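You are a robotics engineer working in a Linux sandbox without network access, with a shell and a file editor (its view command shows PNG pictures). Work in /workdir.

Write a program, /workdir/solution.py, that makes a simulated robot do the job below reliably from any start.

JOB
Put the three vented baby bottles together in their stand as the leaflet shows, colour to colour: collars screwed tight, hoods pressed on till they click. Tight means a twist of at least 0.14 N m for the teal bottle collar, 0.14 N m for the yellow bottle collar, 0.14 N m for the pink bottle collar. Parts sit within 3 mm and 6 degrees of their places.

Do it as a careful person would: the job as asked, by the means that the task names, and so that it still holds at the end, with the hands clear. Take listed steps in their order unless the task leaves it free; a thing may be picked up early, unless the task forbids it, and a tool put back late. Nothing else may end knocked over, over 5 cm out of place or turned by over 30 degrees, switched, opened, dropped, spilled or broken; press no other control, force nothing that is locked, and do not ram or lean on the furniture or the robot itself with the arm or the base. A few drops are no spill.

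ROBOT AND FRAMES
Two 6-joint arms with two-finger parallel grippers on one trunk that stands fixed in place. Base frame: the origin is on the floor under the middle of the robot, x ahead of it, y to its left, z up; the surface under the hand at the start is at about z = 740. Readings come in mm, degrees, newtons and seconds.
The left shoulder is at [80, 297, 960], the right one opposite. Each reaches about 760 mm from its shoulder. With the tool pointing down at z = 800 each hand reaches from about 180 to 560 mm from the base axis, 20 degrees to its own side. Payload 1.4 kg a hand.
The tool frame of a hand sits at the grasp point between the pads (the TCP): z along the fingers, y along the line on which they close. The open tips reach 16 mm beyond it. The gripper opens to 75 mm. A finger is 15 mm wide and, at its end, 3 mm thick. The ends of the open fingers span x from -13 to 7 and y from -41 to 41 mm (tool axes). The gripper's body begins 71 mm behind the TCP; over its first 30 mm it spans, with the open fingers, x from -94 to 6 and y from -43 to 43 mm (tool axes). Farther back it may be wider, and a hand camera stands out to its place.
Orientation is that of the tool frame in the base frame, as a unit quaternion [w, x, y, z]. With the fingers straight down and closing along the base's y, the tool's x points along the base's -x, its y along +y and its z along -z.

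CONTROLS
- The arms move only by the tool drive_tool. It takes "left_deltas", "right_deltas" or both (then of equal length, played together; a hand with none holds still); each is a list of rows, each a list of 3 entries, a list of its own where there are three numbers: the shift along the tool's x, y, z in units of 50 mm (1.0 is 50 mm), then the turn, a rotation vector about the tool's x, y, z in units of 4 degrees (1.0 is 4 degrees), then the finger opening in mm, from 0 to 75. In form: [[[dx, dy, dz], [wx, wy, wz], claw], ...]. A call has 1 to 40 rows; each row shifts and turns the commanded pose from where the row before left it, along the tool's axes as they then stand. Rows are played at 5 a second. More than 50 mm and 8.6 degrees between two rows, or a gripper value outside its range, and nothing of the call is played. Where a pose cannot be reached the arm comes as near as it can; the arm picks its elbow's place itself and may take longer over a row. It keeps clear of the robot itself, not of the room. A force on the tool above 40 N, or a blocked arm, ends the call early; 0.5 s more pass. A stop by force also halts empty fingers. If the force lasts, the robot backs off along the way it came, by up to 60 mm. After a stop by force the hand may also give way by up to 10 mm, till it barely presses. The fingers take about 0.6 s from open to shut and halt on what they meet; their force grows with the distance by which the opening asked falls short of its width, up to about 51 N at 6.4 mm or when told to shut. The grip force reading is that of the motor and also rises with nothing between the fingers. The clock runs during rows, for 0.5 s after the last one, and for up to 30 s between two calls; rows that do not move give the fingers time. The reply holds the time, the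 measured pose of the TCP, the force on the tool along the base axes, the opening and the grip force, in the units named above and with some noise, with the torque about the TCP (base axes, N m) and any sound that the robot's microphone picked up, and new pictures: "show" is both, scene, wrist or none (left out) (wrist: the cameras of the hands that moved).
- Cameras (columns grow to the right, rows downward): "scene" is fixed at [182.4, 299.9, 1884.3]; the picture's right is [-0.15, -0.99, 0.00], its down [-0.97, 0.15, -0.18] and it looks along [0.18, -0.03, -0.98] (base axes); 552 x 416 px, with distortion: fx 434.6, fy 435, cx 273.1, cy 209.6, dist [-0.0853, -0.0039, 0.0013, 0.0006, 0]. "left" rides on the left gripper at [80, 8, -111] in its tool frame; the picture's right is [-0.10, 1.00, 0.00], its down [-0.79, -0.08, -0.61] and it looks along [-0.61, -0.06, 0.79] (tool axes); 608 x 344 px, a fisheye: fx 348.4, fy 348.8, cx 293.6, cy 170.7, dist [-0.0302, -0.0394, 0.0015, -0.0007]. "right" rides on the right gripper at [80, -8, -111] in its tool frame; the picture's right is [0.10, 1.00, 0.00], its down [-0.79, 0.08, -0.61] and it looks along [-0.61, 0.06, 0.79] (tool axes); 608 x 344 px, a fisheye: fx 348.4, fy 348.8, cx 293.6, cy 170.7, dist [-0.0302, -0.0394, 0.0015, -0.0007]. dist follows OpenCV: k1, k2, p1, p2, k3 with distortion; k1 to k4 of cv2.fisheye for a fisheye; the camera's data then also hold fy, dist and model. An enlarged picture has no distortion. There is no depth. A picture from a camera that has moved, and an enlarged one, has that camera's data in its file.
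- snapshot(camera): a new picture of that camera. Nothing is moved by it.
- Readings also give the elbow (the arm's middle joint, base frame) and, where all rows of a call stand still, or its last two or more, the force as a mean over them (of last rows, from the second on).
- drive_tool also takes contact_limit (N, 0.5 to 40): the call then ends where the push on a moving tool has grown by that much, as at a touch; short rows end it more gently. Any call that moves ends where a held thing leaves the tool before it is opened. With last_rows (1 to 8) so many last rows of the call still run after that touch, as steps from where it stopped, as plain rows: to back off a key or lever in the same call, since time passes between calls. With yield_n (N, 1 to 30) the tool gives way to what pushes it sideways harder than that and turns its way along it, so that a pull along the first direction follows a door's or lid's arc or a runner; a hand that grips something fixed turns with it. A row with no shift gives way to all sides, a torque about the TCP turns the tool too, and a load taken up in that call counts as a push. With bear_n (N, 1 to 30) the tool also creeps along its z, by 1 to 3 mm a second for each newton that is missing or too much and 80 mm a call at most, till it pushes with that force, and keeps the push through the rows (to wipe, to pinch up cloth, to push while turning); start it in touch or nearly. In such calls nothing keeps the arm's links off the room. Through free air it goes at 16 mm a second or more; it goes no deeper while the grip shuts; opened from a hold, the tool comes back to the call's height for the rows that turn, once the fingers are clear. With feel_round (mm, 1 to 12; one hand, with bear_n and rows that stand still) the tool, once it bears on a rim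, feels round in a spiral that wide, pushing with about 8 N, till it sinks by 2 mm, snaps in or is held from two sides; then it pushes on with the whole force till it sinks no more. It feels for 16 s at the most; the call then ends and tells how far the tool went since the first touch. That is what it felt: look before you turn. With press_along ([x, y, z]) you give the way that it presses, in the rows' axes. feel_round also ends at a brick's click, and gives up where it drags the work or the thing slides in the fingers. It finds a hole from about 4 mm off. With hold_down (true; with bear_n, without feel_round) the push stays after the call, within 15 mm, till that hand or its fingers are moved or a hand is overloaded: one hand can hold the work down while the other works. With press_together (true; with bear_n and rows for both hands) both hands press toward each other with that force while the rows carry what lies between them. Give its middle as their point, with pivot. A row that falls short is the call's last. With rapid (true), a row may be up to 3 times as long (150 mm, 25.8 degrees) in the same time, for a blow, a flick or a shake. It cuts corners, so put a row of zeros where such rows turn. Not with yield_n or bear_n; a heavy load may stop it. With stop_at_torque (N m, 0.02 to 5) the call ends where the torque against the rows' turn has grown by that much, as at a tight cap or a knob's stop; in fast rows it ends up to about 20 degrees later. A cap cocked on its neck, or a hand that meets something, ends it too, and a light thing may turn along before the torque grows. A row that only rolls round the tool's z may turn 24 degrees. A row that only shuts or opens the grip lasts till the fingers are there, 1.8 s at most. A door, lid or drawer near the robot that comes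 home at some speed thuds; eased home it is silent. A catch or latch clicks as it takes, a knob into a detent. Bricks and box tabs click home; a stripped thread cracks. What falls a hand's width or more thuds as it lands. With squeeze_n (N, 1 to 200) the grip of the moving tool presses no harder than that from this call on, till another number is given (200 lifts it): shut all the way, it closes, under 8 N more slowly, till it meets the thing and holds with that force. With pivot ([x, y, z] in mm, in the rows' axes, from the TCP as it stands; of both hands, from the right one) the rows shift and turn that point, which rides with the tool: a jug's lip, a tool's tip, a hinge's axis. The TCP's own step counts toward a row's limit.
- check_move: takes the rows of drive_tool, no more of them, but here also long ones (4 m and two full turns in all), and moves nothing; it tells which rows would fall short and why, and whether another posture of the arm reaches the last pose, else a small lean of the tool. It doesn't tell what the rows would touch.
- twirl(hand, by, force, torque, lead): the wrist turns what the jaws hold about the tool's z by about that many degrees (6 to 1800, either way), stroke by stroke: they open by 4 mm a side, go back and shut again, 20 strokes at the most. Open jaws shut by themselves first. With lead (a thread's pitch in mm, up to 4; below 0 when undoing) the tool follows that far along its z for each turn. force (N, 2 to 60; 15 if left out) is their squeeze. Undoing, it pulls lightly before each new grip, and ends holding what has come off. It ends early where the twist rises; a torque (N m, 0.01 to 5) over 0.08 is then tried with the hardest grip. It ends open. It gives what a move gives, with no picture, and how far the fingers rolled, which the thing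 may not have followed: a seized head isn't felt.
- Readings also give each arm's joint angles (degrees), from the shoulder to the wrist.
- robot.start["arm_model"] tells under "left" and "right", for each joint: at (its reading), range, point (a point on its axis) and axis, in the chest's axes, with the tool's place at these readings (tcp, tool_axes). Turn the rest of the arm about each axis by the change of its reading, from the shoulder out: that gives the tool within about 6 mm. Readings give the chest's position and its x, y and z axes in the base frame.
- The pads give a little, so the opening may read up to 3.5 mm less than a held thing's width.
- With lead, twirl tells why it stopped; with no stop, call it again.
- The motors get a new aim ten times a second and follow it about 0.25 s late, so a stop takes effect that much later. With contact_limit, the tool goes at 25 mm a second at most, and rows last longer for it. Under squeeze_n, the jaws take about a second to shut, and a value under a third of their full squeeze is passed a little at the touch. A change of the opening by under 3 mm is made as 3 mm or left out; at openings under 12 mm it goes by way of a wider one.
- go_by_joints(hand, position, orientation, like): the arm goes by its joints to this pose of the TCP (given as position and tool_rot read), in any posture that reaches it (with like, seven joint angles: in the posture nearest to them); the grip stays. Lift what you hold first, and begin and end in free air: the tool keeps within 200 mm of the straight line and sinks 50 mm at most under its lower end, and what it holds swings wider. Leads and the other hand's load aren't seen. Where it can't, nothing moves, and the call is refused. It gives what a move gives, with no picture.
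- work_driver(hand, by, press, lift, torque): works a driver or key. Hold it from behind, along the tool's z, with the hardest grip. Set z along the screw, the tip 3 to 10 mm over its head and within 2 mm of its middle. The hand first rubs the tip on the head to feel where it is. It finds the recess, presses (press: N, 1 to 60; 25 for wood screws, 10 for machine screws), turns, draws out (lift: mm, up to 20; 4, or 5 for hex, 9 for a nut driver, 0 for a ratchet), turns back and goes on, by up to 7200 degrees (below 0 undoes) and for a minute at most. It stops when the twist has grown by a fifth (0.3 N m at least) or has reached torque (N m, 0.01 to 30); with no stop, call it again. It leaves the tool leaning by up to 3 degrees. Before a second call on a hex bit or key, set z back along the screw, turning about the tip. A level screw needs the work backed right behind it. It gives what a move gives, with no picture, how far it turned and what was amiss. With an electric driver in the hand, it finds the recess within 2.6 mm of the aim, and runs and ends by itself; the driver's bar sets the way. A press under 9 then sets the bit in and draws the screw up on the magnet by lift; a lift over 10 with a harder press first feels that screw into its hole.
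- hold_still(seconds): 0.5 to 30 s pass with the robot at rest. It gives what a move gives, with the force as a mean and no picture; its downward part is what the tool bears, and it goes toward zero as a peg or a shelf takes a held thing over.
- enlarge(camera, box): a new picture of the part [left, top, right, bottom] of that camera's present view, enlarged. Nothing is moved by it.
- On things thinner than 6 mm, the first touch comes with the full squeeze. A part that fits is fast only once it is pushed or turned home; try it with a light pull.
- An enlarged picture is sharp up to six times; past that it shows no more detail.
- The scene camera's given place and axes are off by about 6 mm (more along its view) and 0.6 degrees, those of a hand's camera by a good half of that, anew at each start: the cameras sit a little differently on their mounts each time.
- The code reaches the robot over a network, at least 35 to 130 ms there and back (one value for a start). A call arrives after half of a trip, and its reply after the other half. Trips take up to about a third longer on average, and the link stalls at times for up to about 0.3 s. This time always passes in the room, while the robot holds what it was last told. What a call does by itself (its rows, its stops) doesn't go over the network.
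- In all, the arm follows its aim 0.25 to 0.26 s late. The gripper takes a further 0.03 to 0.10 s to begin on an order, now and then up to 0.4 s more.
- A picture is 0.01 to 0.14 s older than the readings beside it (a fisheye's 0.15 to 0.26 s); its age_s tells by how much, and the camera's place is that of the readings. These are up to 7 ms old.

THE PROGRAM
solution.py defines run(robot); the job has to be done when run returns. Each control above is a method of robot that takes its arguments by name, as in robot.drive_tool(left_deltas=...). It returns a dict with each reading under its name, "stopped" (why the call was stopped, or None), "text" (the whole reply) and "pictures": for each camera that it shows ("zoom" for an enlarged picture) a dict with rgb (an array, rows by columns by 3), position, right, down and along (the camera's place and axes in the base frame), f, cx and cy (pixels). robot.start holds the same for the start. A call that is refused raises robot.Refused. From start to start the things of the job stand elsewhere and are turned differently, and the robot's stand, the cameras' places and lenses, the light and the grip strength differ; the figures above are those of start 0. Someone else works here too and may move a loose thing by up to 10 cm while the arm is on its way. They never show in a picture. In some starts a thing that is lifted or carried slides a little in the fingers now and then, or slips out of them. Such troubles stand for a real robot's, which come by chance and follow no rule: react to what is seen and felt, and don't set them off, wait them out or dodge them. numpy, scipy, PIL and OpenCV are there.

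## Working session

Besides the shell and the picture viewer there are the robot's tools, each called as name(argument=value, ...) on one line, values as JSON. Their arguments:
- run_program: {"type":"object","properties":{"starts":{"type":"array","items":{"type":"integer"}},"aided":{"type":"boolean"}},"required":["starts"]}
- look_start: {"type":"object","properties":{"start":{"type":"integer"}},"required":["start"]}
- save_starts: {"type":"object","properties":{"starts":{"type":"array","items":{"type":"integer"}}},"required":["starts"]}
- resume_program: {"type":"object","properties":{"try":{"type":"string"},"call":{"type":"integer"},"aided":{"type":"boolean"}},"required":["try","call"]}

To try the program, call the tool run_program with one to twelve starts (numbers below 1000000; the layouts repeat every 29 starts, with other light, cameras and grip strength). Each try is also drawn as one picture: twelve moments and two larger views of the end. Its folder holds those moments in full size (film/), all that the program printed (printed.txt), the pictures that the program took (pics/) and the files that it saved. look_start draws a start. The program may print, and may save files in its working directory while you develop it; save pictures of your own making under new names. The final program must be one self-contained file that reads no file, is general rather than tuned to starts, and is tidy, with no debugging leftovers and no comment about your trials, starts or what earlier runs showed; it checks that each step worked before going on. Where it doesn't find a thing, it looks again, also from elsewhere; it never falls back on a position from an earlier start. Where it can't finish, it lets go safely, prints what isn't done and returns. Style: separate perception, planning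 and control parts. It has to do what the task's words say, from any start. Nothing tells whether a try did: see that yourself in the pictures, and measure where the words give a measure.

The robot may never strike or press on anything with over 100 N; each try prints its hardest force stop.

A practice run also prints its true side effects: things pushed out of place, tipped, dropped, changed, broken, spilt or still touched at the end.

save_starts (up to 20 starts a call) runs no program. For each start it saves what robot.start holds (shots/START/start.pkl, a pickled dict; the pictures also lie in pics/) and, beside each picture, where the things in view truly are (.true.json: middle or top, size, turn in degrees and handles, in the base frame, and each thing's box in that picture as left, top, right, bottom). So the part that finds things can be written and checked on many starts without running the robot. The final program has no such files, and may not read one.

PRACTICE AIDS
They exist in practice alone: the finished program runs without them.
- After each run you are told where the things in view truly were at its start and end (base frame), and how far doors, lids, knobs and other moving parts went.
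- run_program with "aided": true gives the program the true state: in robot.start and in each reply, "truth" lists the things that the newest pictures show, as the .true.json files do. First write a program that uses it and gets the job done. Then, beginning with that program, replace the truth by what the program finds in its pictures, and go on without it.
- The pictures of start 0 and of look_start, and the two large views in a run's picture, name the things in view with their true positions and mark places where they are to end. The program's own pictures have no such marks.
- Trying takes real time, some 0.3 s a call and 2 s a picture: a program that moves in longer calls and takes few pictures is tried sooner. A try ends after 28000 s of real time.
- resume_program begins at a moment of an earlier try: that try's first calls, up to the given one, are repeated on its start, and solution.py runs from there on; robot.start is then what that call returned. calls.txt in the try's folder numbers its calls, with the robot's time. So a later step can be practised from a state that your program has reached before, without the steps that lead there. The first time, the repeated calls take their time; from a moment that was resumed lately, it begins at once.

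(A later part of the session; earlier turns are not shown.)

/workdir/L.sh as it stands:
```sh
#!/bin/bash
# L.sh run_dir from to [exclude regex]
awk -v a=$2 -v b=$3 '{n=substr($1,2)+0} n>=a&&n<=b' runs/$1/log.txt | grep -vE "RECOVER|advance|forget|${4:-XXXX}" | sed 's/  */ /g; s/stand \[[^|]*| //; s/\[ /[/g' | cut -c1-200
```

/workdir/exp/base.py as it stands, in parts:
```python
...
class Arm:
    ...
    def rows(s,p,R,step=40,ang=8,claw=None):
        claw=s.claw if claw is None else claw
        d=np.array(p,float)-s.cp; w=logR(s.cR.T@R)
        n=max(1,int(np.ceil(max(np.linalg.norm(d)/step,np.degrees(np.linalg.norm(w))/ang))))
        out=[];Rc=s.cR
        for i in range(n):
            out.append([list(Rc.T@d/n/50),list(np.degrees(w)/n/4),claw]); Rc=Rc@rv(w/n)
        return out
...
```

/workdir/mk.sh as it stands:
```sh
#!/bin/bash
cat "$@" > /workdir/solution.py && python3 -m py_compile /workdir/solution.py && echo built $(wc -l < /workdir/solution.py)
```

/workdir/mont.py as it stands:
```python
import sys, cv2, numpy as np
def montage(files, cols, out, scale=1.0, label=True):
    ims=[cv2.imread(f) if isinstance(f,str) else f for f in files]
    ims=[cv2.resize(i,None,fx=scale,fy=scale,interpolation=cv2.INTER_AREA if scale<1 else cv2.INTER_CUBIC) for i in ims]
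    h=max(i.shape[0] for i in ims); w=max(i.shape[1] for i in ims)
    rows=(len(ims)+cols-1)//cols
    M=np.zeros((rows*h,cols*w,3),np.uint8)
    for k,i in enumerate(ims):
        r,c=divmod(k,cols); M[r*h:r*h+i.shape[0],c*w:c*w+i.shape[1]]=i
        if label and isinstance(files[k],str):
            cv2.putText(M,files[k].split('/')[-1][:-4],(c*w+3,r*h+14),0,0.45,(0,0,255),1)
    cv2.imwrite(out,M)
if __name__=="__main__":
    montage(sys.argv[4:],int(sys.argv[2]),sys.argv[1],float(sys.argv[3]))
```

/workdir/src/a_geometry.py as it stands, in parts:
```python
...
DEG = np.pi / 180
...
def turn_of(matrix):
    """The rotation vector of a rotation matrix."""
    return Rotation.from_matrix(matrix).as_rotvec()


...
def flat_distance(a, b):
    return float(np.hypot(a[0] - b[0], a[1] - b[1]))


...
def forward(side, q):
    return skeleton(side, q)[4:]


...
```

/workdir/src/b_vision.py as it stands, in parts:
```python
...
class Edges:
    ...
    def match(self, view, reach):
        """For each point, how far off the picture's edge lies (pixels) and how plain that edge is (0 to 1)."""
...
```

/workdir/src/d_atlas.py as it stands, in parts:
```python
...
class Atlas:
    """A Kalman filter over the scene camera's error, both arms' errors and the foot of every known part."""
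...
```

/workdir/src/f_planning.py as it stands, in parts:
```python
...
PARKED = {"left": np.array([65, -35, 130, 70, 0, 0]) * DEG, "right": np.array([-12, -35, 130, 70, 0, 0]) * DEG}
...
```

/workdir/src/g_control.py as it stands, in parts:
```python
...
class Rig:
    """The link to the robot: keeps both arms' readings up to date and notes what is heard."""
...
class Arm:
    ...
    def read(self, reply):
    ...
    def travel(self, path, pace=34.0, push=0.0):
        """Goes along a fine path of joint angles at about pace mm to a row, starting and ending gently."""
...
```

run_program(starts=[0,12], aided=true)

```text
start 0: the program ran to its end; ended at 3221 s after 1371 calls; force stops 0; side effects: none; picture: runs/030_start0/film.png
truly, at the start (base frame, mm): bottle stand middle [444.0, 245.0, 756.0], turned 85.0 degrees; teal vented bottle middle [423.0, 639.0, 794.0], turned 60.0 degrees; vent tube middle [626.0, 656.0, 783.0], turned 173.0 degrees; latex teat middle [300.0, 27.0, 760.0], turned 37.0 degrees; yellow vented bottle middle [299.0, 465.0, 794.0], turned 74.0 degrees; vent tube middle [582.0, 455.0, 783.0], turned 102.0 degrees; latex teat middle [329.0, 170.0, 760.0], turned -167.0 degrees; pink vented bottle middle [424.0, 497.0, 794.0], turned -78.0 degrees; vent tube middle [335.0, 330.0, 783.0], turned -121.0 degrees; latex teat middle [255.0, 128.0, 760.0], turned 61.0 degrees; teal bottle collar middle [252.0, -136.0, 750.0], turned -161.0 degrees; teal teat hood middle [594.0, 290.0, 762.0], turned -146.0 degrees; yellow bottle collar middle [385.0, 6.0, 750.0], turned -10.0 degrees; yellow teat hood middle [650.0, 23.0, 762.0], turned 76.0 degrees; pink bottle collar middle [436.0, -94.0, 750.0], turned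 -128.0 degrees; pink teat hood middle [570.0, 56.0, 762.0], turned -10.0 degrees
truly, at the end (base frame, mm): bottle stand middle [444.0, 245.0, 756.0], turned 85.0 degrees; teal vented bottle middle [318.0, 130.0, 765.0], turned -121.0 degrees; vent tube middle [340.0, 116.0, 764.0], turned 58.0 degrees; latex teat middle [451.0, 326.0, 878.0], turned 17.0 degrees; yellow vented bottle middle [445.0, 246.0, 802.0], turned -74.0 degrees; vent tube middle [446.0, 245.0, 827.0], turned 16.0 degrees; latex teat middle [383.0, 90.0, 764.0], turned -120.0 degrees; pink vented bottle middle [451.0, 325.0, 802.0], turned -155.0 degrees; vent tube middle [451.0, 326.0, 827.0], turned -179.0 degrees; latex teat middle [445.0, 246.0, 878.0], turned 64.0 degrees; teal bottle collar middle [363.0, 102.0, 765.0], turned 59.0 degrees; teal teat hood middle [594.0, 290.0, 762.0], turned -146.0 degrees; yellow bottle collar middle [445.0, 246.0, 855.0], turned 154.0 degrees; yellow teat hood middle [650.0, 23.0, 762.0], turned 76.0 degrees; pink bottle collar middle [451.0, 325.0, 855.0], turned 39.0 degrees; pink teat hood middle [570.0, 56.0, 762.0], turned -10.0 degrees
Trying again: the vent doesn't sit right.
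Trying again: the teat is not to be seen in front of the hand.
Trying again: the pink capped doesn't sit right.
Trying again: the yellow capped doesn't sit right.
Trying again: the second hand missed the teal capped.
Trying again: the second hand missed the teal capped.
Trying again: the teal capped is not to be seen in the fingers.
Trying again: the teal capped is not to be seen in the fingers.
Trying again: the teal capped is not to be seen in the fingers.
Trying again: the teal capped is not to be seen in the fingers.
Trying again: the teal capped is not to be seen in the fingers.
Trying again: the teal capped is not to be seen in the fingers.
Trying again: the teal capped is not to be seen in the fingers.
Trying again: the teal capped is not to be seen in the fingers.
Trying again: the teal capped is not to be seen in the fingers.
Trying again: the teal capped is not to be seen in the fingers.
Not done: teal collar, yellow collar, pink collar, teal hood, yellow hood, pink hood.

start 12: the program ran to its end; ended at 1073 s after 530 calls; force stops 0; side effects: none; picture: runs/030_start12/film.png
truly, at the start (base frame, mm): bottle stand middle [360.0, 34.0, 756.0], turned -177.0 degrees; teal vented bottle middle [344.0, 199.0, 794.0], turned -146.0 degrees; vent tube middle [347.0, 519.0, 783.0], turned 118.0 degrees; latex teat middle [351.0, -292.0, 760.0], turned -161.0 degrees; yellow vented bottle middle [394.0, 435.0, 794.0], turned -116.0 degrees; vent tube middle [529.0, 510.0, 783.0], turned -34.0 degrees; latex teat middle [515.0, -285.0, 760.0], turned 100.0 degrees; pink vented bottle middle [558.0, 250.0, 794.0], turned 53.0 degrees; vent tube middle [362.0, 296.0, 783.0], turned -21.0 degrees; latex teat middle [367.0, -158.0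, 760.0], turned 140.0 degrees; teal bottle collar middle [576.0, 123.0, 750.0], turned -27.0 degrees; teal teat hood middle [547.0, -17.0, 762.0], turned -110.0 degrees; yellow bottle collar middle [464.0, 197.0, 750.0], turned 102.0 degrees; yellow teat hood middle [479.0, -133.0, 762.0], turned 89.0 degrees; pink bottle collar middle [385.0, -75.0, 750.0], turned -97.0 degrees; pink teat hood middle [231.0, -192.0, 762.0], turned -9.0 degrees
truly, at the end (base frame, mm): bottle stand middle [360.0, 35.0, 756.0], turned -177.0 degrees; teal vented bottle middle [440.0, 39.0, 802.0], turned 150.0 degrees; vent tube middle [441.0, 40.0, 827.0], turned -8.0 degrees; latex teat middle [281.0, 31.0, 878.0], turned -108.0 degrees; yellow vented bottle middle [360.0, 36.0, 802.0], turned -134.0 degrees; vent tube middle [281.0, 31.0, 827.0], turned -94.0 degrees; latex teat middle [360.0, 36.0, 878.0], turned 149.0 degrees; pink vented bottle middle [282.0, 31.0, 802.0], turned 47.0 degrees; vent tube middle [360.0, 36.0, 827.0], turned -58.0 degrees; latex teat middle [440.0, 40.0, 878.0], turned 91.0 degrees; teal bottle collar middle [440.0, 39.0, 855.0], turned 89.0 degrees; teal teat hood middle [547.0, -17.0, 762.0], turned -110.0 degrees; yellow bottle collar middle [360.0, 36.0, 859.0], turned 78.0 degrees; yellow teat hood middle [479.0, -133.0, 762.0], turned 89.0 degrees; pink bottle collar middle [385.0, -75.0, 750.0], turned -97.0 degrees; pink teat hood middle [231.0, -192.0, 762.0], turned -9.0 degrees
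Trying again: the teal capped doesn't sit right.
Trying again: the way leads out of reach.
Stopping: the way leads out of reach
Stopping: the way leads out of reach
Not done: teal collar, yellow collar, pink collar, teal hood, yellow hood, pink hood.
```

```bash
cd /workdir && grep -n ">>>" runs/030_start0/log.txt | head -7 | cut -c1-100; grep -E "sight (teat|collar)|onseat|lowered F" runs/030_start0/log.txt | sed 's/  */ /g; s/\[ /[/g' | cut -c1-150 | head -60
```

```text
81:#170 319s  >>> Trying again: the vent doesn't sit right.
117:#233 440s  >>> Trying again: the teat is not to be seen in front of the hand.
230:#452 862s  >>> Trying again: the pink capped doesn't sit right.
292:#691 1405s  >>> Trying again: the yellow capped doesn't sit right.
337:#907 2028s  >>> Trying again: the second hand missed the teal capped.
347:#954 2178s  >>> Trying again: the second hand missed the teal capped.
359:#1009 2338s  >>> Trying again: the teal capped is not to be seen in the fingers.
#54 107s onseat pink bottle q0.86 n127 d [-0.3 -0.4 1.5] ax [-0.2 0.1] 
#78 149s onseat yellow bottle q0.77 n143 d [-0.1 -0.1 1. ] ax [-0. 0.2] 
#103 195s onseat teal bottle q0.83 n128 d [0.1 -0.4 0.4] ax [-0. 0.2] 
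#131 248s onseat vent q0.79 n78 d [0.1 -0.5 -0.9] ax [-0.6 0.4] 
#158 299s lowered False F [-2.1 0.5 2. ]
#170 319s onseat vent q0.77 n73 d [-0.1 -0. -0.2] ax [5.5 -0.5] 
#199 370s onseat vent q0.86 n71 d [-0.1 -0.3 -0.9] ax [-0.3 0.1] 
#228 431s onseat vent q0.84 n73 d [-0.9 0.3 0.2] ax [0. 0.2] 
#250 472s sight teat lean 16 est [0.2 -3.1 23.1] tilt [1.2 -0.2] ERR [-0.3 -0.2 -0.9] truetilt 0 q90
#252 474s sight teat lean 16 est [1.8 -0.3 11.2] tilt [-0.3 -0.1] ERR [-0.3 -0.2 -0.8] truetilt 2 q92
#254 477s sight teat lean 16 est [-0.3 -0.2 2.3] tilt [0.8 -0.4] ERR [-0. -0.3 -0.7] truetilt 1 q94
#254 477s lowered False F [-2.4 -0.2 4.3]
#256 479s sight teat lean 16 est [-0.2 -0.2 10.5] tilt [0.4 0.2] ERR [-0. -0.1 -0.5] truetilt 1 q91
#263 494s sight teat lean 16 est [1.7 0.2 10.8] tilt [-0.2 0.1] ERR [-0.4 0.3 -1.2] truetilt 2 q92
#265 496s sight teat lean 16 est [-0.4 -0. 2.3] tilt [1. 0.1] ERR [-0. 0. -0.7] truetilt 0 q93
#265 496s lowered False F [-1. 0.9 2.2]
#267 499s sight teat lean 16 est [1.3 0.6 11.8] tilt [-0.2 -0.1] ERR [0.2 -0.4 -0.2] truetilt 2 q92
#274 513s sight teat lean 16 est [2.5 0.1 12.1] tilt [-0.6 0. ] ERR [0.2 0.2 -0.9] truetilt 2 q93
#276 516s sight teat lean 16 est [0.3 -0. 2.2] tilt [1.1 -0. ] ERR [0.7 -0. -0.9] truetilt 0 q94
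#276 516s lowered False F [-1.9 -1. 3. ]
#278 518s sight teat lean 16 est [-0.1 -0. 11.2] tilt [-0.1 0. ] ERR [-0.2 -0. -0.8] truetilt 2 q94
#282 526s sight teat lean 16 est [2.6 0.1 11.3] tilt [-0.9 -0.1] ERR [0.2 0.1 -0.7] truetilt 2 q93
#284 528s sight teat lean 16 est [0.4 0. 2.4] tilt [0.5 0.1] ERR [-0.4 0.1 -0.6] truetilt 1 q94
#284 528s lowered False F [-3. -0.3 2.4]
#287 533s onseat teat q0.85 n82 d [-0.2 -0.7 0.8] ax [-0.4 0.1] 
#300 559s sight teat lean 16 est [0.2 -0.3 26.5] tilt [1. -0.2] ERR [-0.5 -0.6 -0.5] truetilt 0 q92
#302 561s sight teat lean 16 est [0. -0.6 9.7] tilt [-0.1 -0.3] ERR [-0.2 0.2 -0.3] truetilt 1 q100
#306 569s sight teat lean 15 est [1.7 -0.8 10. ] tilt [-0.8 -0.6] ERR [-0.7 -0.3 -0. ] truetilt 2 q99
#310 576s sight teat lean 17 est [-0.2 0.5 2.8] tilt [1.4 -0.1] ERR [-0.7 0.3 -0.2] truetilt 0 q94
#310 576s lowered False F [0. 1. 2.4]
#312 579s sight teat lean 16 est [1.3 0.6 11.9] tilt [-0.6 -0.1] ERR [-0.9 0.2 -0.1] truetilt 2 q94
#317 589s sight teat lean 16 est [2.3 0.2 12. ] tilt [-0.8 -0.2] ERR [0. -0.2 0. ] truetilt 2 q90
#319 592s sight teat lean 17 est [-0.7 -0.4 -0.4] tilt [1.4 0.7] ERR [-0.3 -0.1 -0.4] truetilt 1 q96
#322 596s onseat teat q0.77 n85 d [-0.8 -0.1 0.3] ax [-0. 0.3] 
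#335 621s sight teat lean 16 est [2.3 -0.1 25.8] tilt [1.2 -0.3] ERR [-0.8 0.6 -1.2] truetilt 0 q96
#337 623s sight teat lean 16 est [1.9 -0.8 11.9] tilt [-0.2 -0.2] ERR [0.2 0.6 -1.1] truetilt 2 q95
#341 631s sight teat lean 16 est [2.1 0.2 12. ] tilt [-0.3 -0.3] ERR [-0.2 0.2 -1. ] truetilt 2 q96
#343 633s sight teat lean 16 est [-1. -0.1 -0.9] tilt [1.8 0.1] ERR [0.6 0.3 -0.9] truetilt 0 q93
#346 638s onseat teat q0.90 n81 d [-1. 0.5 0.1] ax [0. 0.1] 
#363 674s sight collar lean 22 est [-1.3 -0.4 60.7] tilt [0.4 0. ] ERR [-0.2 -0.3 -0.3] truetilt 0 q89
#365 677s sight collar lean 22 est [-0.5 -0.1 14.2] tilt [0.4 -0. ] ERR [-0.5 -0.1 0.3] truetilt 0 q93
#367 680s sight collar lean 22 est [2. 0.1 14.7] tilt [-0.2 -0.2] ERR [-0. -0.1 -0.3] truetilt 1 q96
#369 682s sight collar lean 21 est [0. -0.1 -0.5] tilt [0.7 -0.1] ERR [0.2 -0.1 -0.4] truetilt 0 q95
#372 687s onseat pink collar q0.96 n100 d [0.1 0.3 -0.4] ax [0.6 -0.4] 
#446 854s onseat pink capped q0.90 n168 d [-0.5 -0.2 1. ] ax [0.1 0.4] FAILED
#448 857s onseat pink capped q0.94 n148 d [-1.2 -0.7 1.5] ax [0.3 0.5] FAILED
#450 860s onseat pink capped q0.89 n117 d [0.1 0.2 -0.1] ax [0.1 0.4] FAILED
#452 862s onseat pink capped q0.91 n113 d [0.1 -0. -0.1] ax [0.8 0.6] FAILED
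#501 969s sight collar lean 11 est [1.8 -2.4 56.4] tilt [-4.4 -0.3] ERR [-0.5 0.3 -0.6] truetilt 5 q94
#503 972s sight collar lean 11 est [-0.8 -0.7 16.2] tilt [-0.1 -0.1] ERR [-0.1 0.4 0.3] truetilt 0 q90
#508 983s sight collar lean 11 est [2.1 -0. 16.5] tilt [-0.8 -0.2] ERR [0. -0.4 -0.4] truetilt 1 q93
#510 985s sight collar lean 9 est [-0.1 -0. -0.2] tilt [-0.4 -0.7] ERR [-0.1 -0.2 -0.2] truetilt 1 q85
#513 990s onseat yellow collar q0.88 n110 d [0.2 0.1 -0.1] ax [-0.5 -0.6] 
#685 1394s onseat yellow capped q0.78 n152 d [0.3 1.6 0.4] ax [0.3 -0.3] FAILED
#687 1397s onseat yellow capped q0.86 n150 d [0.3 0.5 0.6] ax [0.2 -0.2] FAILED
#689 1401s onseat yellow capped q0.90 n134 d [0.4 0.8 0.2] ax [0.4 -0.6] FAILED
#691 1405s onseat yellow capped q0.94 n126 d [0.4 -0.1 0.8] ax [0.1 -0. ] FAILED
#742 1544s sight collar lean 15 est [0.1 -1.6 64.2] tilt [-1.8 0.3] ERR [-0.6 -0.7 0.3] truetilt 2 q98
#744 1548s sight collar lean 15 est [0.9 0.7 18.3] tilt [-0.5 -0.3] ERR [-0.6 -1. 0.4] truetilt 1 q97
#748 1556s sight collar lean 15 est [2.6 0.4 18.3] tilt [-0.9 -0.2] ERR [-0.3 -0.8 0.4] truetilt 1 q97
```

```bash
cd /workdir && ./L.sh 030_start0 372 500 "onseat" | head -90
```

```text
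#372 687s truth: teat [451 324 878] t0 z858.0 | bottle [450 324 802] t0 z748.0 | tube [450 324 827] t0 z784.0 | collar [450 324 859] t0 z849.0
#372 687s RUN_DOWN pink well@[450.1 328.9 739.9]
#380 703s settle x2 step mm [0.5 0.3 -0.6]
#382 706s gap 48.8
#383 713s orbit 150 off [0.2 1. -2.4] M 0.06 F [-1.3 -1.2 11. ]
#386 722s orbit -150 off [1.1 -0.9 -0.3] M -0.08 F [-2.4 0.3 -0.7]
#388 724s gap 49.0
#389 731s orbit 150 off [0.4 0. -3. ] M 0.04 F [-1.7 -0.2 10.6]
#392 740s orbit -150 off [0.6 -1.6 0.6] M -0.02 F [-2.5 0.5 -0.4]
#394 743s gap 48.5
#395 750s orbit 150 off [-0.2 0.9 -2.3] M 0.06 F [-2.6 0.1 9.8]
#398 759s orbit -150 off [0. -2. 0.7] M -0.03 F [-1. 0.7 -0.5]
#400 761s gap 49.0
#401 768s orbit 150 off [0.3 2.9 -1.2] M 0.07 F [-2.4 -0.1 9.4]
#405 773s PICK Move(1 left pink capped@[449.9 328.7 747.9] lean15 ) pink well@[449.9 328.7 739.9]
#412 789s settle x1 step mm [1.3 1.1 1.6]
#414 792s gap 49.0
#415 794s TIGHTEN left
#424 814s orbit 5 off [-0.7 -0.6 -0.1] M 0.20 F [2.8 -1. 0. ]
#425 816s orbit 5 off [-0.9 0.6 -0.2] M 0.30 F [0.8 -0.9 0.1]
#426 818s orbit 5 off [-0.9 -0.8 -0.1] M 0.12 F [3.7 0.8 -0.3]
#427 820s orbit 5 off [-0.4 -0.8 -0.4] M 0.33 F [3.2 -1.1 -0.4]
#428 822s orbit 5 off [-0.6 -0.6 -0.3] M 0.69 F [3.1 -1. 0.9]
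#432 832s INSERT left pink well@[449.9 328.8 739.9]
#436 840s held q [69 69 73 72 74] d [0.1 0.1 0.3] ang 0.5 
#436 840s sight capped lean 16 est [-2.7 -1.3 36.4] tilt [0.6 0.3] q74
#438 842s held q [69 69 70 71 69] d [0. -0. 0.1] ang 0.1 
#438 842s sight capped lean 16 est [-0.9 0.7 30.3] tilt [0. -0.] q72
#439 845s settle x1 step mm [1.2 9.9 0.4]
#440 845s held q [71 71 73 74 73] d [0. 0. -0.] ang 0.0 
#440 845s sight capped lean 16 est [3.3 -3.3 30.9] tilt [-0.7 0.6] q74
#443 850s sight capped lean 17 est [-1.1 -0.3 0.7] tilt [0.6 -0.1] q76
#443 850s lowered True F [0.3 1. 4.5]
#452 862s truth: teat [451 326 878] t0 z858.0 | bottle [451 325 802] t0 z748.0 | tube [451 326 827] t0 z784.0 | collar [451 325 855] t0 z844.0
#452 862s >>> Trying again: the pink capped doesn't sit right.
#454 865s SEARCH [pink capped]
#486 936s searched; missing [pink capped]
#486 936s PICK Move(3 left yellow collar@[382. 9.8 740. ] lean15 )
#494 956s settle x1 step mm [0.8 0.7 -0.7]
#496 959s gap 48.5
#497 961s INSERT left yellow well@[442.9 249.2 740. ]
```

```bash
cd /workdir && ./L.sh 030_start0 513 691 "onseat|SEARCH|searched|settle|held q|sight" | head -40;  echo; ./L.sh 030_start0 755 1010 "onseat|SEARCH|searched|settle|sight" | head -44; echo;  ./L.sh 030_start12 300 600 "onseat|SEARCH|searched|settle|held q|sight" | head -60
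```

```text
#513 990s truth: bottle [444 245 802] t0 z748.0 | tube [444 245 827] t0 z784.0 | teat [444 245 878] t0 z858.0 | collar [444 245 859] t0 z849.0
#545 1064s RUN_DOWN yellow well@[442.9 249.1 740. ]
#554 1084s gap 49.0
#555 1090s orbit 150 off [-1.3 1.2 -1.1] M 0.07 F [-0.2 0.4 8.7]
#558 1100s orbit -150 off [-0.4 -2.4 0.1] M -0.04 F [2.6 -0.3 -0.3]
#561 1105s gap 48.5
#562 1112s orbit 150 off [-1.5 0.6 -2.1] M 0.07 F [1.5 0.6 8.3]
#565 1121s orbit -150 off [-0.5 -1.5 0. ] M -0.07 F [0. -0.6 -0.8]
#567 1124s gap 48.8
#568 1130s orbit 150 off [-1.5 0.7 -2.5] M 0.00 F [-0.4 1.1 8.4]
#571 1140s orbit -150 off [-0.6 -1.2 0.2] M 0.00 F [1. 0.3 -0.8]
#573 1142s gap 49.0
#574 1149s orbit 150 off [-0.5 0.5 -1.8] M 0.10 F [0.9 -1. 9.2]
#610 1228s PICK Move(1 left yellow capped@[442.8 249.1 748.1] lean15 ) yellow well@[442.8 249.1 740.1]
#622 1254s gap 49.0
#655 1331s TIGHTEN left
#664 1354s orbit 5 off [-0.3 2. 0.5] M 0.33 F [3.4 -0.9 0.1]
#665 1355s orbit 5 off [-0.3 2. 0.1] M 0.28 F [2.5 -1.3 -1.1]
#666 1357s orbit 5 off [-1.1 1.8 0.6] M 0.77 F [5.1 -2. 2. ]
#670 1367s INSERT left yellow well@[442.7 249.2 740.1]
#682 1390s lowered True F [1. 0.4 1.9]
#691 1405s truth: bottle [445 246 802] t0 z748.0 | tube [446 245 827] t0 z784.0 | teat [445 245 878] t0 z858.0 | collar [445 246 855] t0 z844.0
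#691 1405s >>> Trying again: the yellow capped doesn't sit right.

#785 1657s RUN_DOWN teal well@[435.3 169.5 739.8]
#797 1687s gap 48.5
#798 1693s orbit 150 off [-0.5 0.3 -2.8] M 0.06 F [-1.1 -0.2 10.1]
#801 1702s orbit -150 off [-1. 0.3 1. ] M 0.02 F [-2.2 0.7 -0.1]
#803 1705s gap 48.8
#804 1712s orbit 150 off [-0.3 0.4 -1.8] M 0.00 F [-1.2 -0.4 9.8]
#807 1721s orbit -150 off [-0.9 0.2 0.4] M -0.03 F [-1.6 0. -0.3]
#809 1724s gap 49.0
#810 1730s orbit 150 off [-0. 0.2 -2.7] M 0.01 F [-2.2 0.2 8.9]
#813 1740s orbit -150 off [-1. 0.4 0.9] M 0.00 F [-2.1 1.2 -0.7]
#815 1743s gap 48.5
#816 1749s orbit 150 off [0.8 0.3 -1.5] M 0.05 F [-1.5 0.2 9.5]
#852 1853s PICK Move(0 left teal capped@[435.1 169.6 747.8] lean15 ) teal well@[435.1 169.6 739.8]
#863 1880s gap 49.0
#896 1985s TIGHTEN left
#898 1995s held q [19 23 19 31 21] d [0. 0. 0.] ang 0.0 FAILED
#907 2028s >>> Trying again: the second hand missed the teal capped.
#932 2096s FORGOT teal hood@[592.7 293.8 739.8] in review merit 190.0
#935 2107s note teal hood@[590.8 291.8 740.2] (0.875,)
#941 2131s TIGHTEN left
#943 2140s held q [15 27 27 31 30] d [0. 0. 0.] ang 0.0 FAILED
#954 2178s >>> Trying again: the second hand missed the teal capped.
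#988 2280s TIGHTEN left
#990 2289s held q [19 32 30 21 18] d [0. 0. 0.] ang 0.0 FAILED
#1000 2316s orbit 5 off [2.7 1.9 1.9] M 0.49 F [2.6 -1.8 0.2]
#1001 2318s orbit 5 off [4.9 0.8 3.3] M 0.75 F [2. -1.3 -0.6]
#1005 2329s INSERT left teal well@[435. 169.5 739.9]
#1009 2338s held q [19 28 27 39 25] d [0. 0. 0.] ang 0.0 FAILED
#1009 2338s >>> Trying again: the teal capped is not to be seen in the fingers.

#301 577s locate pink bottle q0.64 n116 d [0.8 0. 1.6] 
#315 604s lowered True F [-1.6 -2.9 1.3]
#318 608s truth: teat [281 31 878] t0 z858.0 | tube [282 31 827] t0 z784.0 | bottle [282 30 802] t0 z748.0
#318 608s PICK Move(0 left teal collar@[575.3 121.4 740.1] lean15 )
#330 637s gap 49.0
#331 640s INSERT left teal well@[439.4 36.6 739.6]
#342 657s lowered True F [-2.3 2.5 2.2]
#345 662s truth: bottle [440 40 802] t0 z748.0 | tube [439 40 827] t0 z784.0 | teat [440 40 878] t0 z858.0 | collar [440 40 859] t0 z849.0
#345 662s RUN_DOWN teal well@[439.9 36.8 739.6]
#353 678s gap 49.0
#354 684s orbit 150 off [-1.6 -0.1 -3.3] M 0.06 F [0.1 0.3 9.6]
#357 694s orbit -150 off [-0.9 -1. -2.3] M -0.03 F [3.3 -2.2 0.2]
#361 701s gap 48.3
#362 708s orbit 150 off [-1.6 0.8 -3.2] M 0.06 F [0.8 -1.7 7.8]
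#365 717s orbit -150 off [-2.8 0.1 -2.7] M -0.03 F [2.3 -2.1 -0.7]
#369 724s gap 49.0
#370 731s orbit 150 off [-2.1 -0.2 -4. ] M 0.06 F [2.3 -2.5 7.8]
#373 740s orbit -150 off [-2.7 -0.3 -2.6] M -0.03 F [2.7 -2.3 -0.7]
#377 748s gap 49.0
#378 754s orbit 150 off [-2.4 -0.9 -4. ] M 0.14 F [-0.6 -0.2 8.1]
#382 760s PICK Move(0 left teal capped@[439.9 37. 747.6] lean15 ) teal well@[439.9 37. 739.6]
#391 776s gap 48.5
#392 779s TIGHTEN left
#401 802s orbit 5 off [0. 0.3 -0.2] M 0.18 F [0.9 0.4 1.1]
#402 804s orbit 5 off [0.4 1.1 0.5] M 0.08 F [0.6 -0.8 1.4]
#403 806s orbit 5 off [-0. 0.9 0.7] M 0.21 F [0.5 0. 1.7]
#404 808s orbit 5 off [0.6 1.6 0.6] M 0.41 F [0.9 -1.2 1.9]
#405 810s orbit 5 off [1.5 1. 2.3] M 0.74 F [1. -0.2 1.4]
#409 822s INSERT left teal well@[439.9 37. 739.6]
#420 840s lowered True F [2.7 -1.6 7. ]
#425 847s locate teal well q0.64 n22 d [2.9 -1.4 0.1] FAILED
#429 853s truth: bottle [440 39 802] t0 z748.0 | tube [441 40 827] t0 z784.0 | teat [440 40 878] t0 z858.0 | collar [440 39 855] t0 z844.0
#429 853s >>> Trying again: the teal capped doesn't sit right.
#463 927s PICK Move(3 left yellow collar@[463.2 196. 740.2] lean15 )
#474 952s gap 48.8
#475 954s INSERT left yellow well@[360.2 32.8 739.8]
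#479 961s locate yellow bottle q0.54 n79 d [1. 0.2 3. ] 
#486 972s lowered True F [0.4 0.7 2. ]
#489 977s truth: bottle [360 36 802] t0 z748.0 | teat [360 36 878] t0 z858.0 | tube [360 36 827] t0 z784.0 | collar [360 36 859] t0 z849.0
#521 1051s RUN_DOWN yellow well@[360.1 33.1 739.8]
#523 1058s [drive_tool] ["left hand out of reach, approached as far as the arm can: row 12 (row 12: the arm would meet the robot's body; short by 19.0 mm and 6.0 degrees)"]
#526 1061s [drive_tool] ["left hand out of reach, approached as far as the arm can: row 1 (row 1: the arm would meet the robot's body; short by 31.0 mm and 8.0 degrees)"]
#528 1069s [drive_tool] ["left hand out of reach, approached as far as the arm can: row 34 (row 34: the arm would meet the robot's body; short by 12.0 mm and 1.0 degrees)"]
#529 1072s [drive_tool] ['left hand out of reach, approached as far as the arm can: row 10 (row 10: joint 6 at its end (1 is at the shoulder); short by 4.0 mm and 8.0 degrees)']
#529 1072s >>> Trying again: the way leads out of reach.
#530 1073s >>> Stopping: the way leads out of reach
#530 1073s >>> Stopping: the way leads out of reach
#530 1073s >>> Not done: teal collar, yellow collar, pink collar, teal hood, yellow hood, pink hood.
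```

```bash
cd /workdir && ./L.sh 030_start12 519 530 | cut -c1-150| head; cd runs/030_start12; ls v05[12]* ; python3 ../../mont.py /workdir/tmp/m.png 3 1.0 ../030_start0/f0898.jpg ../030_start0/f1009.jpg ../030_start0/v0895.jpg  ../030_start0/v0866.jpg ../030_start0/v0860.jpg film/$(ls film | tail -1); ls film; ls ../030_start0/v08[5-9]*; cat pics/$(ls pics | grep json | tail -1) | head -c 700
```

```text
#521 1051s searched; missing [teal capped]
#521 1051s RUN_DOWN yellow well@[360.1 33.1 739.8]
#523 1058s [drive_tool] ["left hand out of reach, approached as far as the arm can: row 12 (row 12: the arm would meet the robot's body; short by 19.0
#526 1061s [drive_tool] ["left hand out of reach, approached as far as the arm can: row 1 (row 1: the arm would meet the robot's body; short by 31.0 m
#528 1069s [drive_tool] ["left hand out of reach, approached as far as the arm can: row 34 (row 34: the arm would meet the robot's body; short by 12.0
#529 1072s [drive_tool] ['left hand out of reach, approached as far as the arm can: row 10 (row 10: joint 6 at its end (1 is at the shoulder); short b
#529 1072s >>> Trying again: the way leads out of reach.
#530 1073s >>> Stopping: the way leads out of reach
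#530 1073s >>> Stopping: the way leads out of reach
#530 1073s >>> Not done: teal collar, yellow collar, pink collar, teal hood, yellow hood, pink hood.
v0510.jpg
v0512.jpg
v0515.jpg
v0517.jpg
v0519.jpg
v0521.jpg
v0524.jpg
v0527.jpg
00_0s.png
01_46s.png
02_94s.png
03_121s.png
04_177s.png
05_253s.png
06_356s.png
07_490s.png
08_678s.png
09_796s.png
10_937s.png
11_1073s.png
../030_start0/v0850.jpg
../030_start0/v0852.jpg
../030_start0/v0855.jpg
../030_start0/v0858.jpg
../030_start0/v0866.jpg
../030_start0/v0868.jpg
../030_start0/v0870.jpg
../030_start0/v0877.jpg
../030_start0/v0879.jpg
../030_start0/v0881.jpg
../030_start0/v0883.jpg
../030_start0/v0885.jpg
../030_start0/v0887.jpg
../030_start0/v0890.jpg
../030_start0/v0892.jpg
../030_start0/v0894.jpg
../030_start0/v0896.jpg
../030_start0/v0898.jpg
{"position": [113.4, 309.3, 1020.3], "right": [-0.0947, 0.9943, 0.0489], "down": [0.3892, -0.0083, 0.9211], "along": [0.9162, 0.1063, -0.3862], "f": 348.4, "cx": 293.6, "cy": 170.7, "fy": 348.8, "dist": [-0.0302, -0.0394, 0.0015, -0.0007], "model": "fisheye", "age_s": 0.195}[ WARN:0@0.019] global loadsave.cpp:275 findDecoder imread_('../030_start0/v0895.jpg'): can't open/read file: check file path/integrity
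[ WARN:0@0.020] global loadsave.cpp:275 findDecoder imread_('../030_start0/v0860.jpg'): can't open/read file: check file path/integrity
Traceback (most recent call last):
  File "/workdir/runs/030_start12/../../mont.py", line 14, in <module>
    montage(sys.argv[4:],int(sys.argv[2]),sys.argv[1],float(sys.argv[3]))
    ~~~~~~~^^^^^^^^^^^^^^^^^^^^^^^^^^^^^^^^^^^^^^^^^^^^^^^^^^^^^^^^^^^^^^
  File "/workdir/runs/030_start12/../../mont.py", line 4, in montage
    ims=[cv2.resize(i,None,fx=scale,fy=scale,interpolation=cv2.INTER_AREA if scale<1 else cv2.INTER_CUBIC) for i in ims]
         ~~~~~~~~~~^^^^^^^^^^^^^^^^^^^^^^^^^^^^^^^^^^^^^^^^^^^^^^^^^^^^^^^^^^^^^^^^^^^^^^^^^^^^^^^^^^^^^^^
cv2.error: OpenCV(4.12.0) /io/opencv/modules/imgproc/src/resize.cpp:4208: error: (-215:Assertion failed) !ssize.empty() in function 'resize'
```

View /workdir/tmp/m.png

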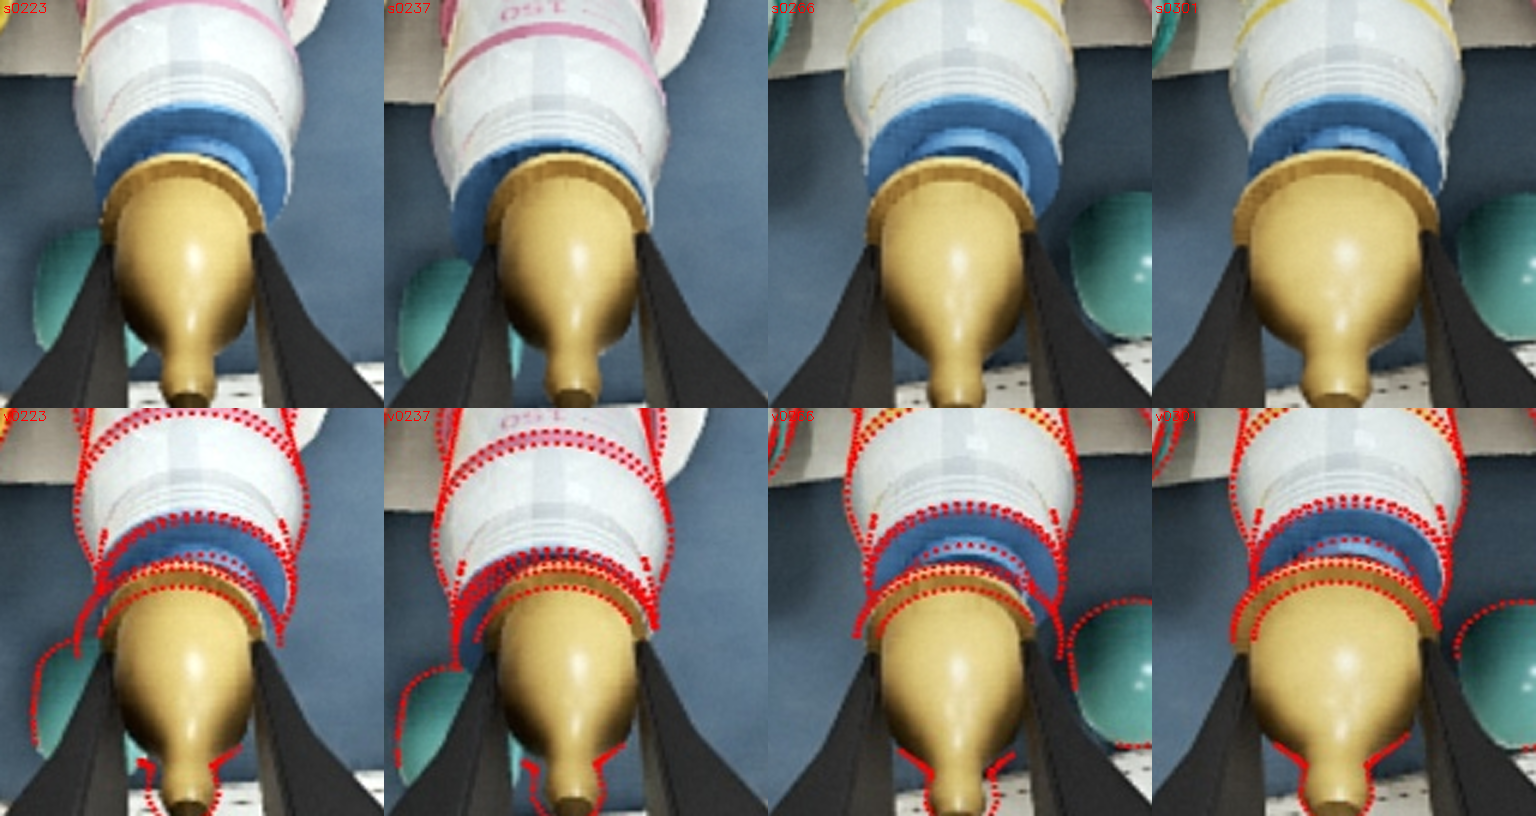

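```bash
cd /workdir/runs/030_start0 && python3 ../../mont.py /workdir/tmp/m.png 3 0.8 v0866.jpg v0868.jpg v0877.jpg v0885.jpg v0898.jpg ../030_start12/film/11_1073s.png; cd ../030_start12; for f in $(ls pics | grep json | tail -3); do echo $f; cut -c1-140 pics/$f; echo; done; grep -rn -i "robot's body\|out of reach" /workdir/runs/0[012]*/printed.txt | cut -c1-260 | head -8
```

```text
575_right.json
{"position": [92.5, -307.6, 1059.5], "right": [-0.0907, 0.9956, -0.0239], "down": [0.5971, 0.0736, 0.7988], "along": [0.7971, 0.0581, -0.601

578_left.json
{"position": [113.4, 309.3, 1020.5], "right": [-0.0951, 0.9943, 0.0488], "down": [0.3891, -0.0081, 0.9212], "along": [0.9163, 0.1066, -0.386

581_left.json
{"position": [113.4, 309.3, 1020.3], "right": [-0.0947, 0.9943, 0.0489], "down": [0.3892, -0.0083, 0.9211], "along": [0.9162, 0.1063, -0.386

/workdir/runs/029_start0/printed.txt:2:Trying again: the way leads out of reach.
/workdir/runs/029_start12/printed.txt:4:Trying again: the way leads out of reach.
```

View /workdir/tmp/m.png

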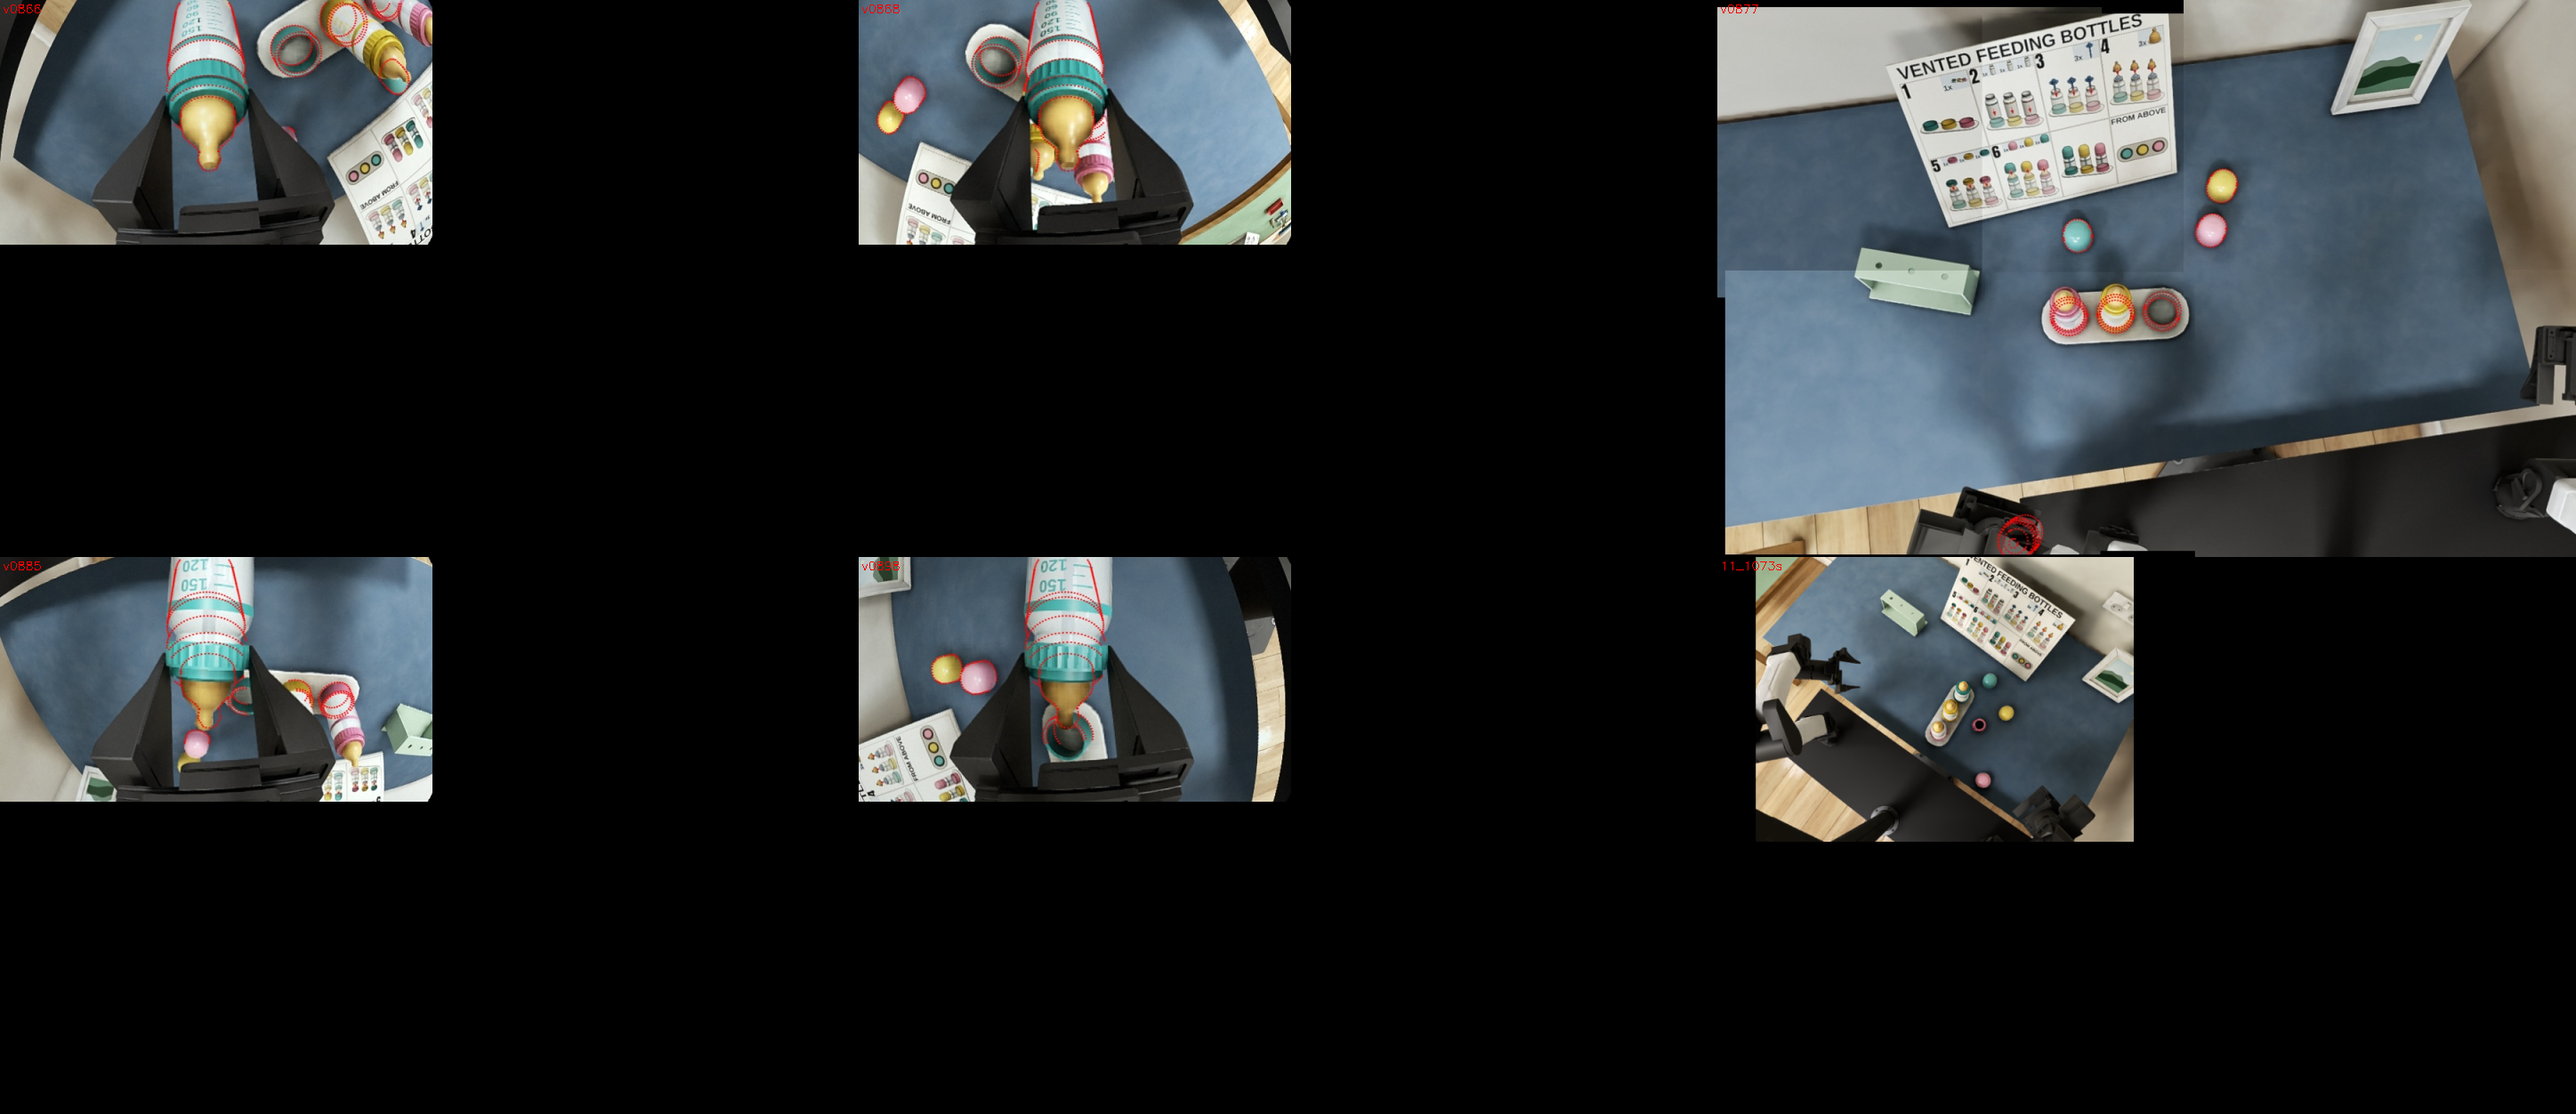

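```bash
cd /workdir && cat > exp/e12.py <<'E'

import pickle,re
def run(robot):
    np.set_printoptions(precision=1,suppress=True)
    rig=Rig(robot,Atlas().models); arm=rig.arms['left']; out=[]
    arm.travel(np.linspace(rig.arms['left'].q,np.array([0,-5,100,60,0,0])*DEG,9))
    r=rig.arms['right']; r.travel(np.linspace(r.q,PARKED['right'],9))
    rng=np.random.default_rng(0)
    while len(out)<260:
        q=rng.uniform([-70,-65,80,20,-45,-100],[75,30,163,83,45,100])*DEG
        tcp,axes=forward('left',q)
        if tcp[2]<760 or flat_distance(tcp,(60,300))>260: continue
        path=np.linspace(arm.q,q,7)[1:]; p,R=arm.aim; rows=[]
        for g,G in zip(*forward('left',path)):
            rows.append([(R.T@(g-p)/50).tolist(),(turn_of(R.T@G)/(4*DEG)).tolist(),75]); p,R=g,G
        out.append((arm.q,q,robot.check_move(left_deltas=rows)['text']))
    pickle.dump(out,open('map.pkl','wb'))
    f=open('log.txt','w')
    def show(tag,rep): print(tag,[l for l in rep['text'].split('\n') if not re.match('(clock|left_|right_|chest)',l)],rep['stopped'],'q',arm.q/DEG,file=f,flush=True)
    drive=robot.drive_tool
    class R_:
        def drive_tool(s,**k): rep=drive(**k); arm.read(rep); show('drive',rep); return rep
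    rig.robot=R_()
    arm.travel(np.linspace(arm.q,np.array([0,-55,135,83,0,0])*DEG,9))
    rep=robot.drive_tool(left_deltas=[[[0,0,0],[0,0,0],75]]*3); arm.read(rep); show('still',rep)
    rep=robot.go_by_joints(hand='left',position=rep['left_position'],orientation=rep['left_tool_rot']); q0=arm.q; arm.read(rep); show('gbj',rep)
    arm.aim=forward('left',q0)
    arm.travel(np.linspace(arm.q,np.array([0,-5,100,60,0,0])*DEG,9))
E
./mk.sh src/[a-g]_*.py exp/e12.py
```

```text
built 1651
```

run_program(starts=[12])

```text
start 12: the program ran to its end; ended at 32 s after 266 calls; force stops 0; side effects: none; picture: runs/031_start12/film.png
truly, at the start (base frame, mm): bottle stand middle [360.0, 34.0, 756.0], turned -177.0 degrees; teal vented bottle middle [344.0, 199.0, 794.0], turned -146.0 degrees; vent tube middle [347.0, 519.0, 783.0], turned 118.0 degrees; latex teat middle [351.0, -292.0, 760.0], turned -161.0 degrees; yellow vented bottle middle [394.0, 435.0, 794.0], turned -116.0 degrees; vent tube middle [529.0, 510.0, 783.0], turned -34.0 degrees; latex teat middle [515.0, -285.0, 760.0], turned 100.0 degrees; pink vented bottle middle [558.0, 250.0, 794.0], turned 53.0 degrees; vent tube middle [362.0, 296.0, 783.0], turned -21.0 degrees; latex teat middle [367.0, -158.0, 760.0], turned 140.0 degrees; teal bottle collar middle [576.0, 123.0, 750.0], turned -27.0 degrees; teal teat hood middle [547.0, -17.0, 762.0], turned -110.0 degrees; yellow bottle collar middle [464.0, 197.0, 750.0], turned 102.0 degrees; yellow teat hood middle [479.0, -133.0, 762.0], turned 89.0 degrees; pink bottle collar middle [385.0, -75.0, 750.0], turned -97.0 degrees; pink teat hood middle [231.0, -192.0, 762.0], turned -9.0 degrees
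truly, at the end (base frame, mm): bottle stand middle [360.0, 34.0, 756.0], turned -177.0 degrees; teal vented bottle middle [344.0, 199.0, 794.0], turned -146.0 degrees; vent tube middle [347.0, 519.0, 783.0], turned 118.0 degrees; latex teat middle [351.0, -292.0, 760.0], turned -161.0 degrees; yellow vented bottle middle [394.0, 435.0, 794.0], turned -116.0 degrees; vent tube middle [529.0, 510.0, 783.0], turned -34.0 degrees; latex teat middle [515.0, -285.0, 760.0], turned 100.0 degrees; pink vented bottle middle [558.0, 250.0, 794.0], turned 53.0 degrees; vent tube middle [362.0, 296.0, 783.0], turned -21.0 degrees; latex teat middle [367.0, -158.0, 760.0], turned 140.0 degrees; teal bottle collar middle [576.0, 123.0, 750.0], turned -27.0 degrees; teal teat hood middle [547.0, -17.0, 762.0], turned -110.0 degrees; yellow bottle collar middle [464.0, 197.0, 750.0], turned 102.0 degrees; yellow teat hood middle [479.0, -133.0, 762.0], turned 89.0 degrees; pink bottle collar middle [385.0, -75.0, 750.0], turned -97.0 degrees; pink teat hood middle [231.0, -192.0, 762.0], turned -9.0 degrees
```

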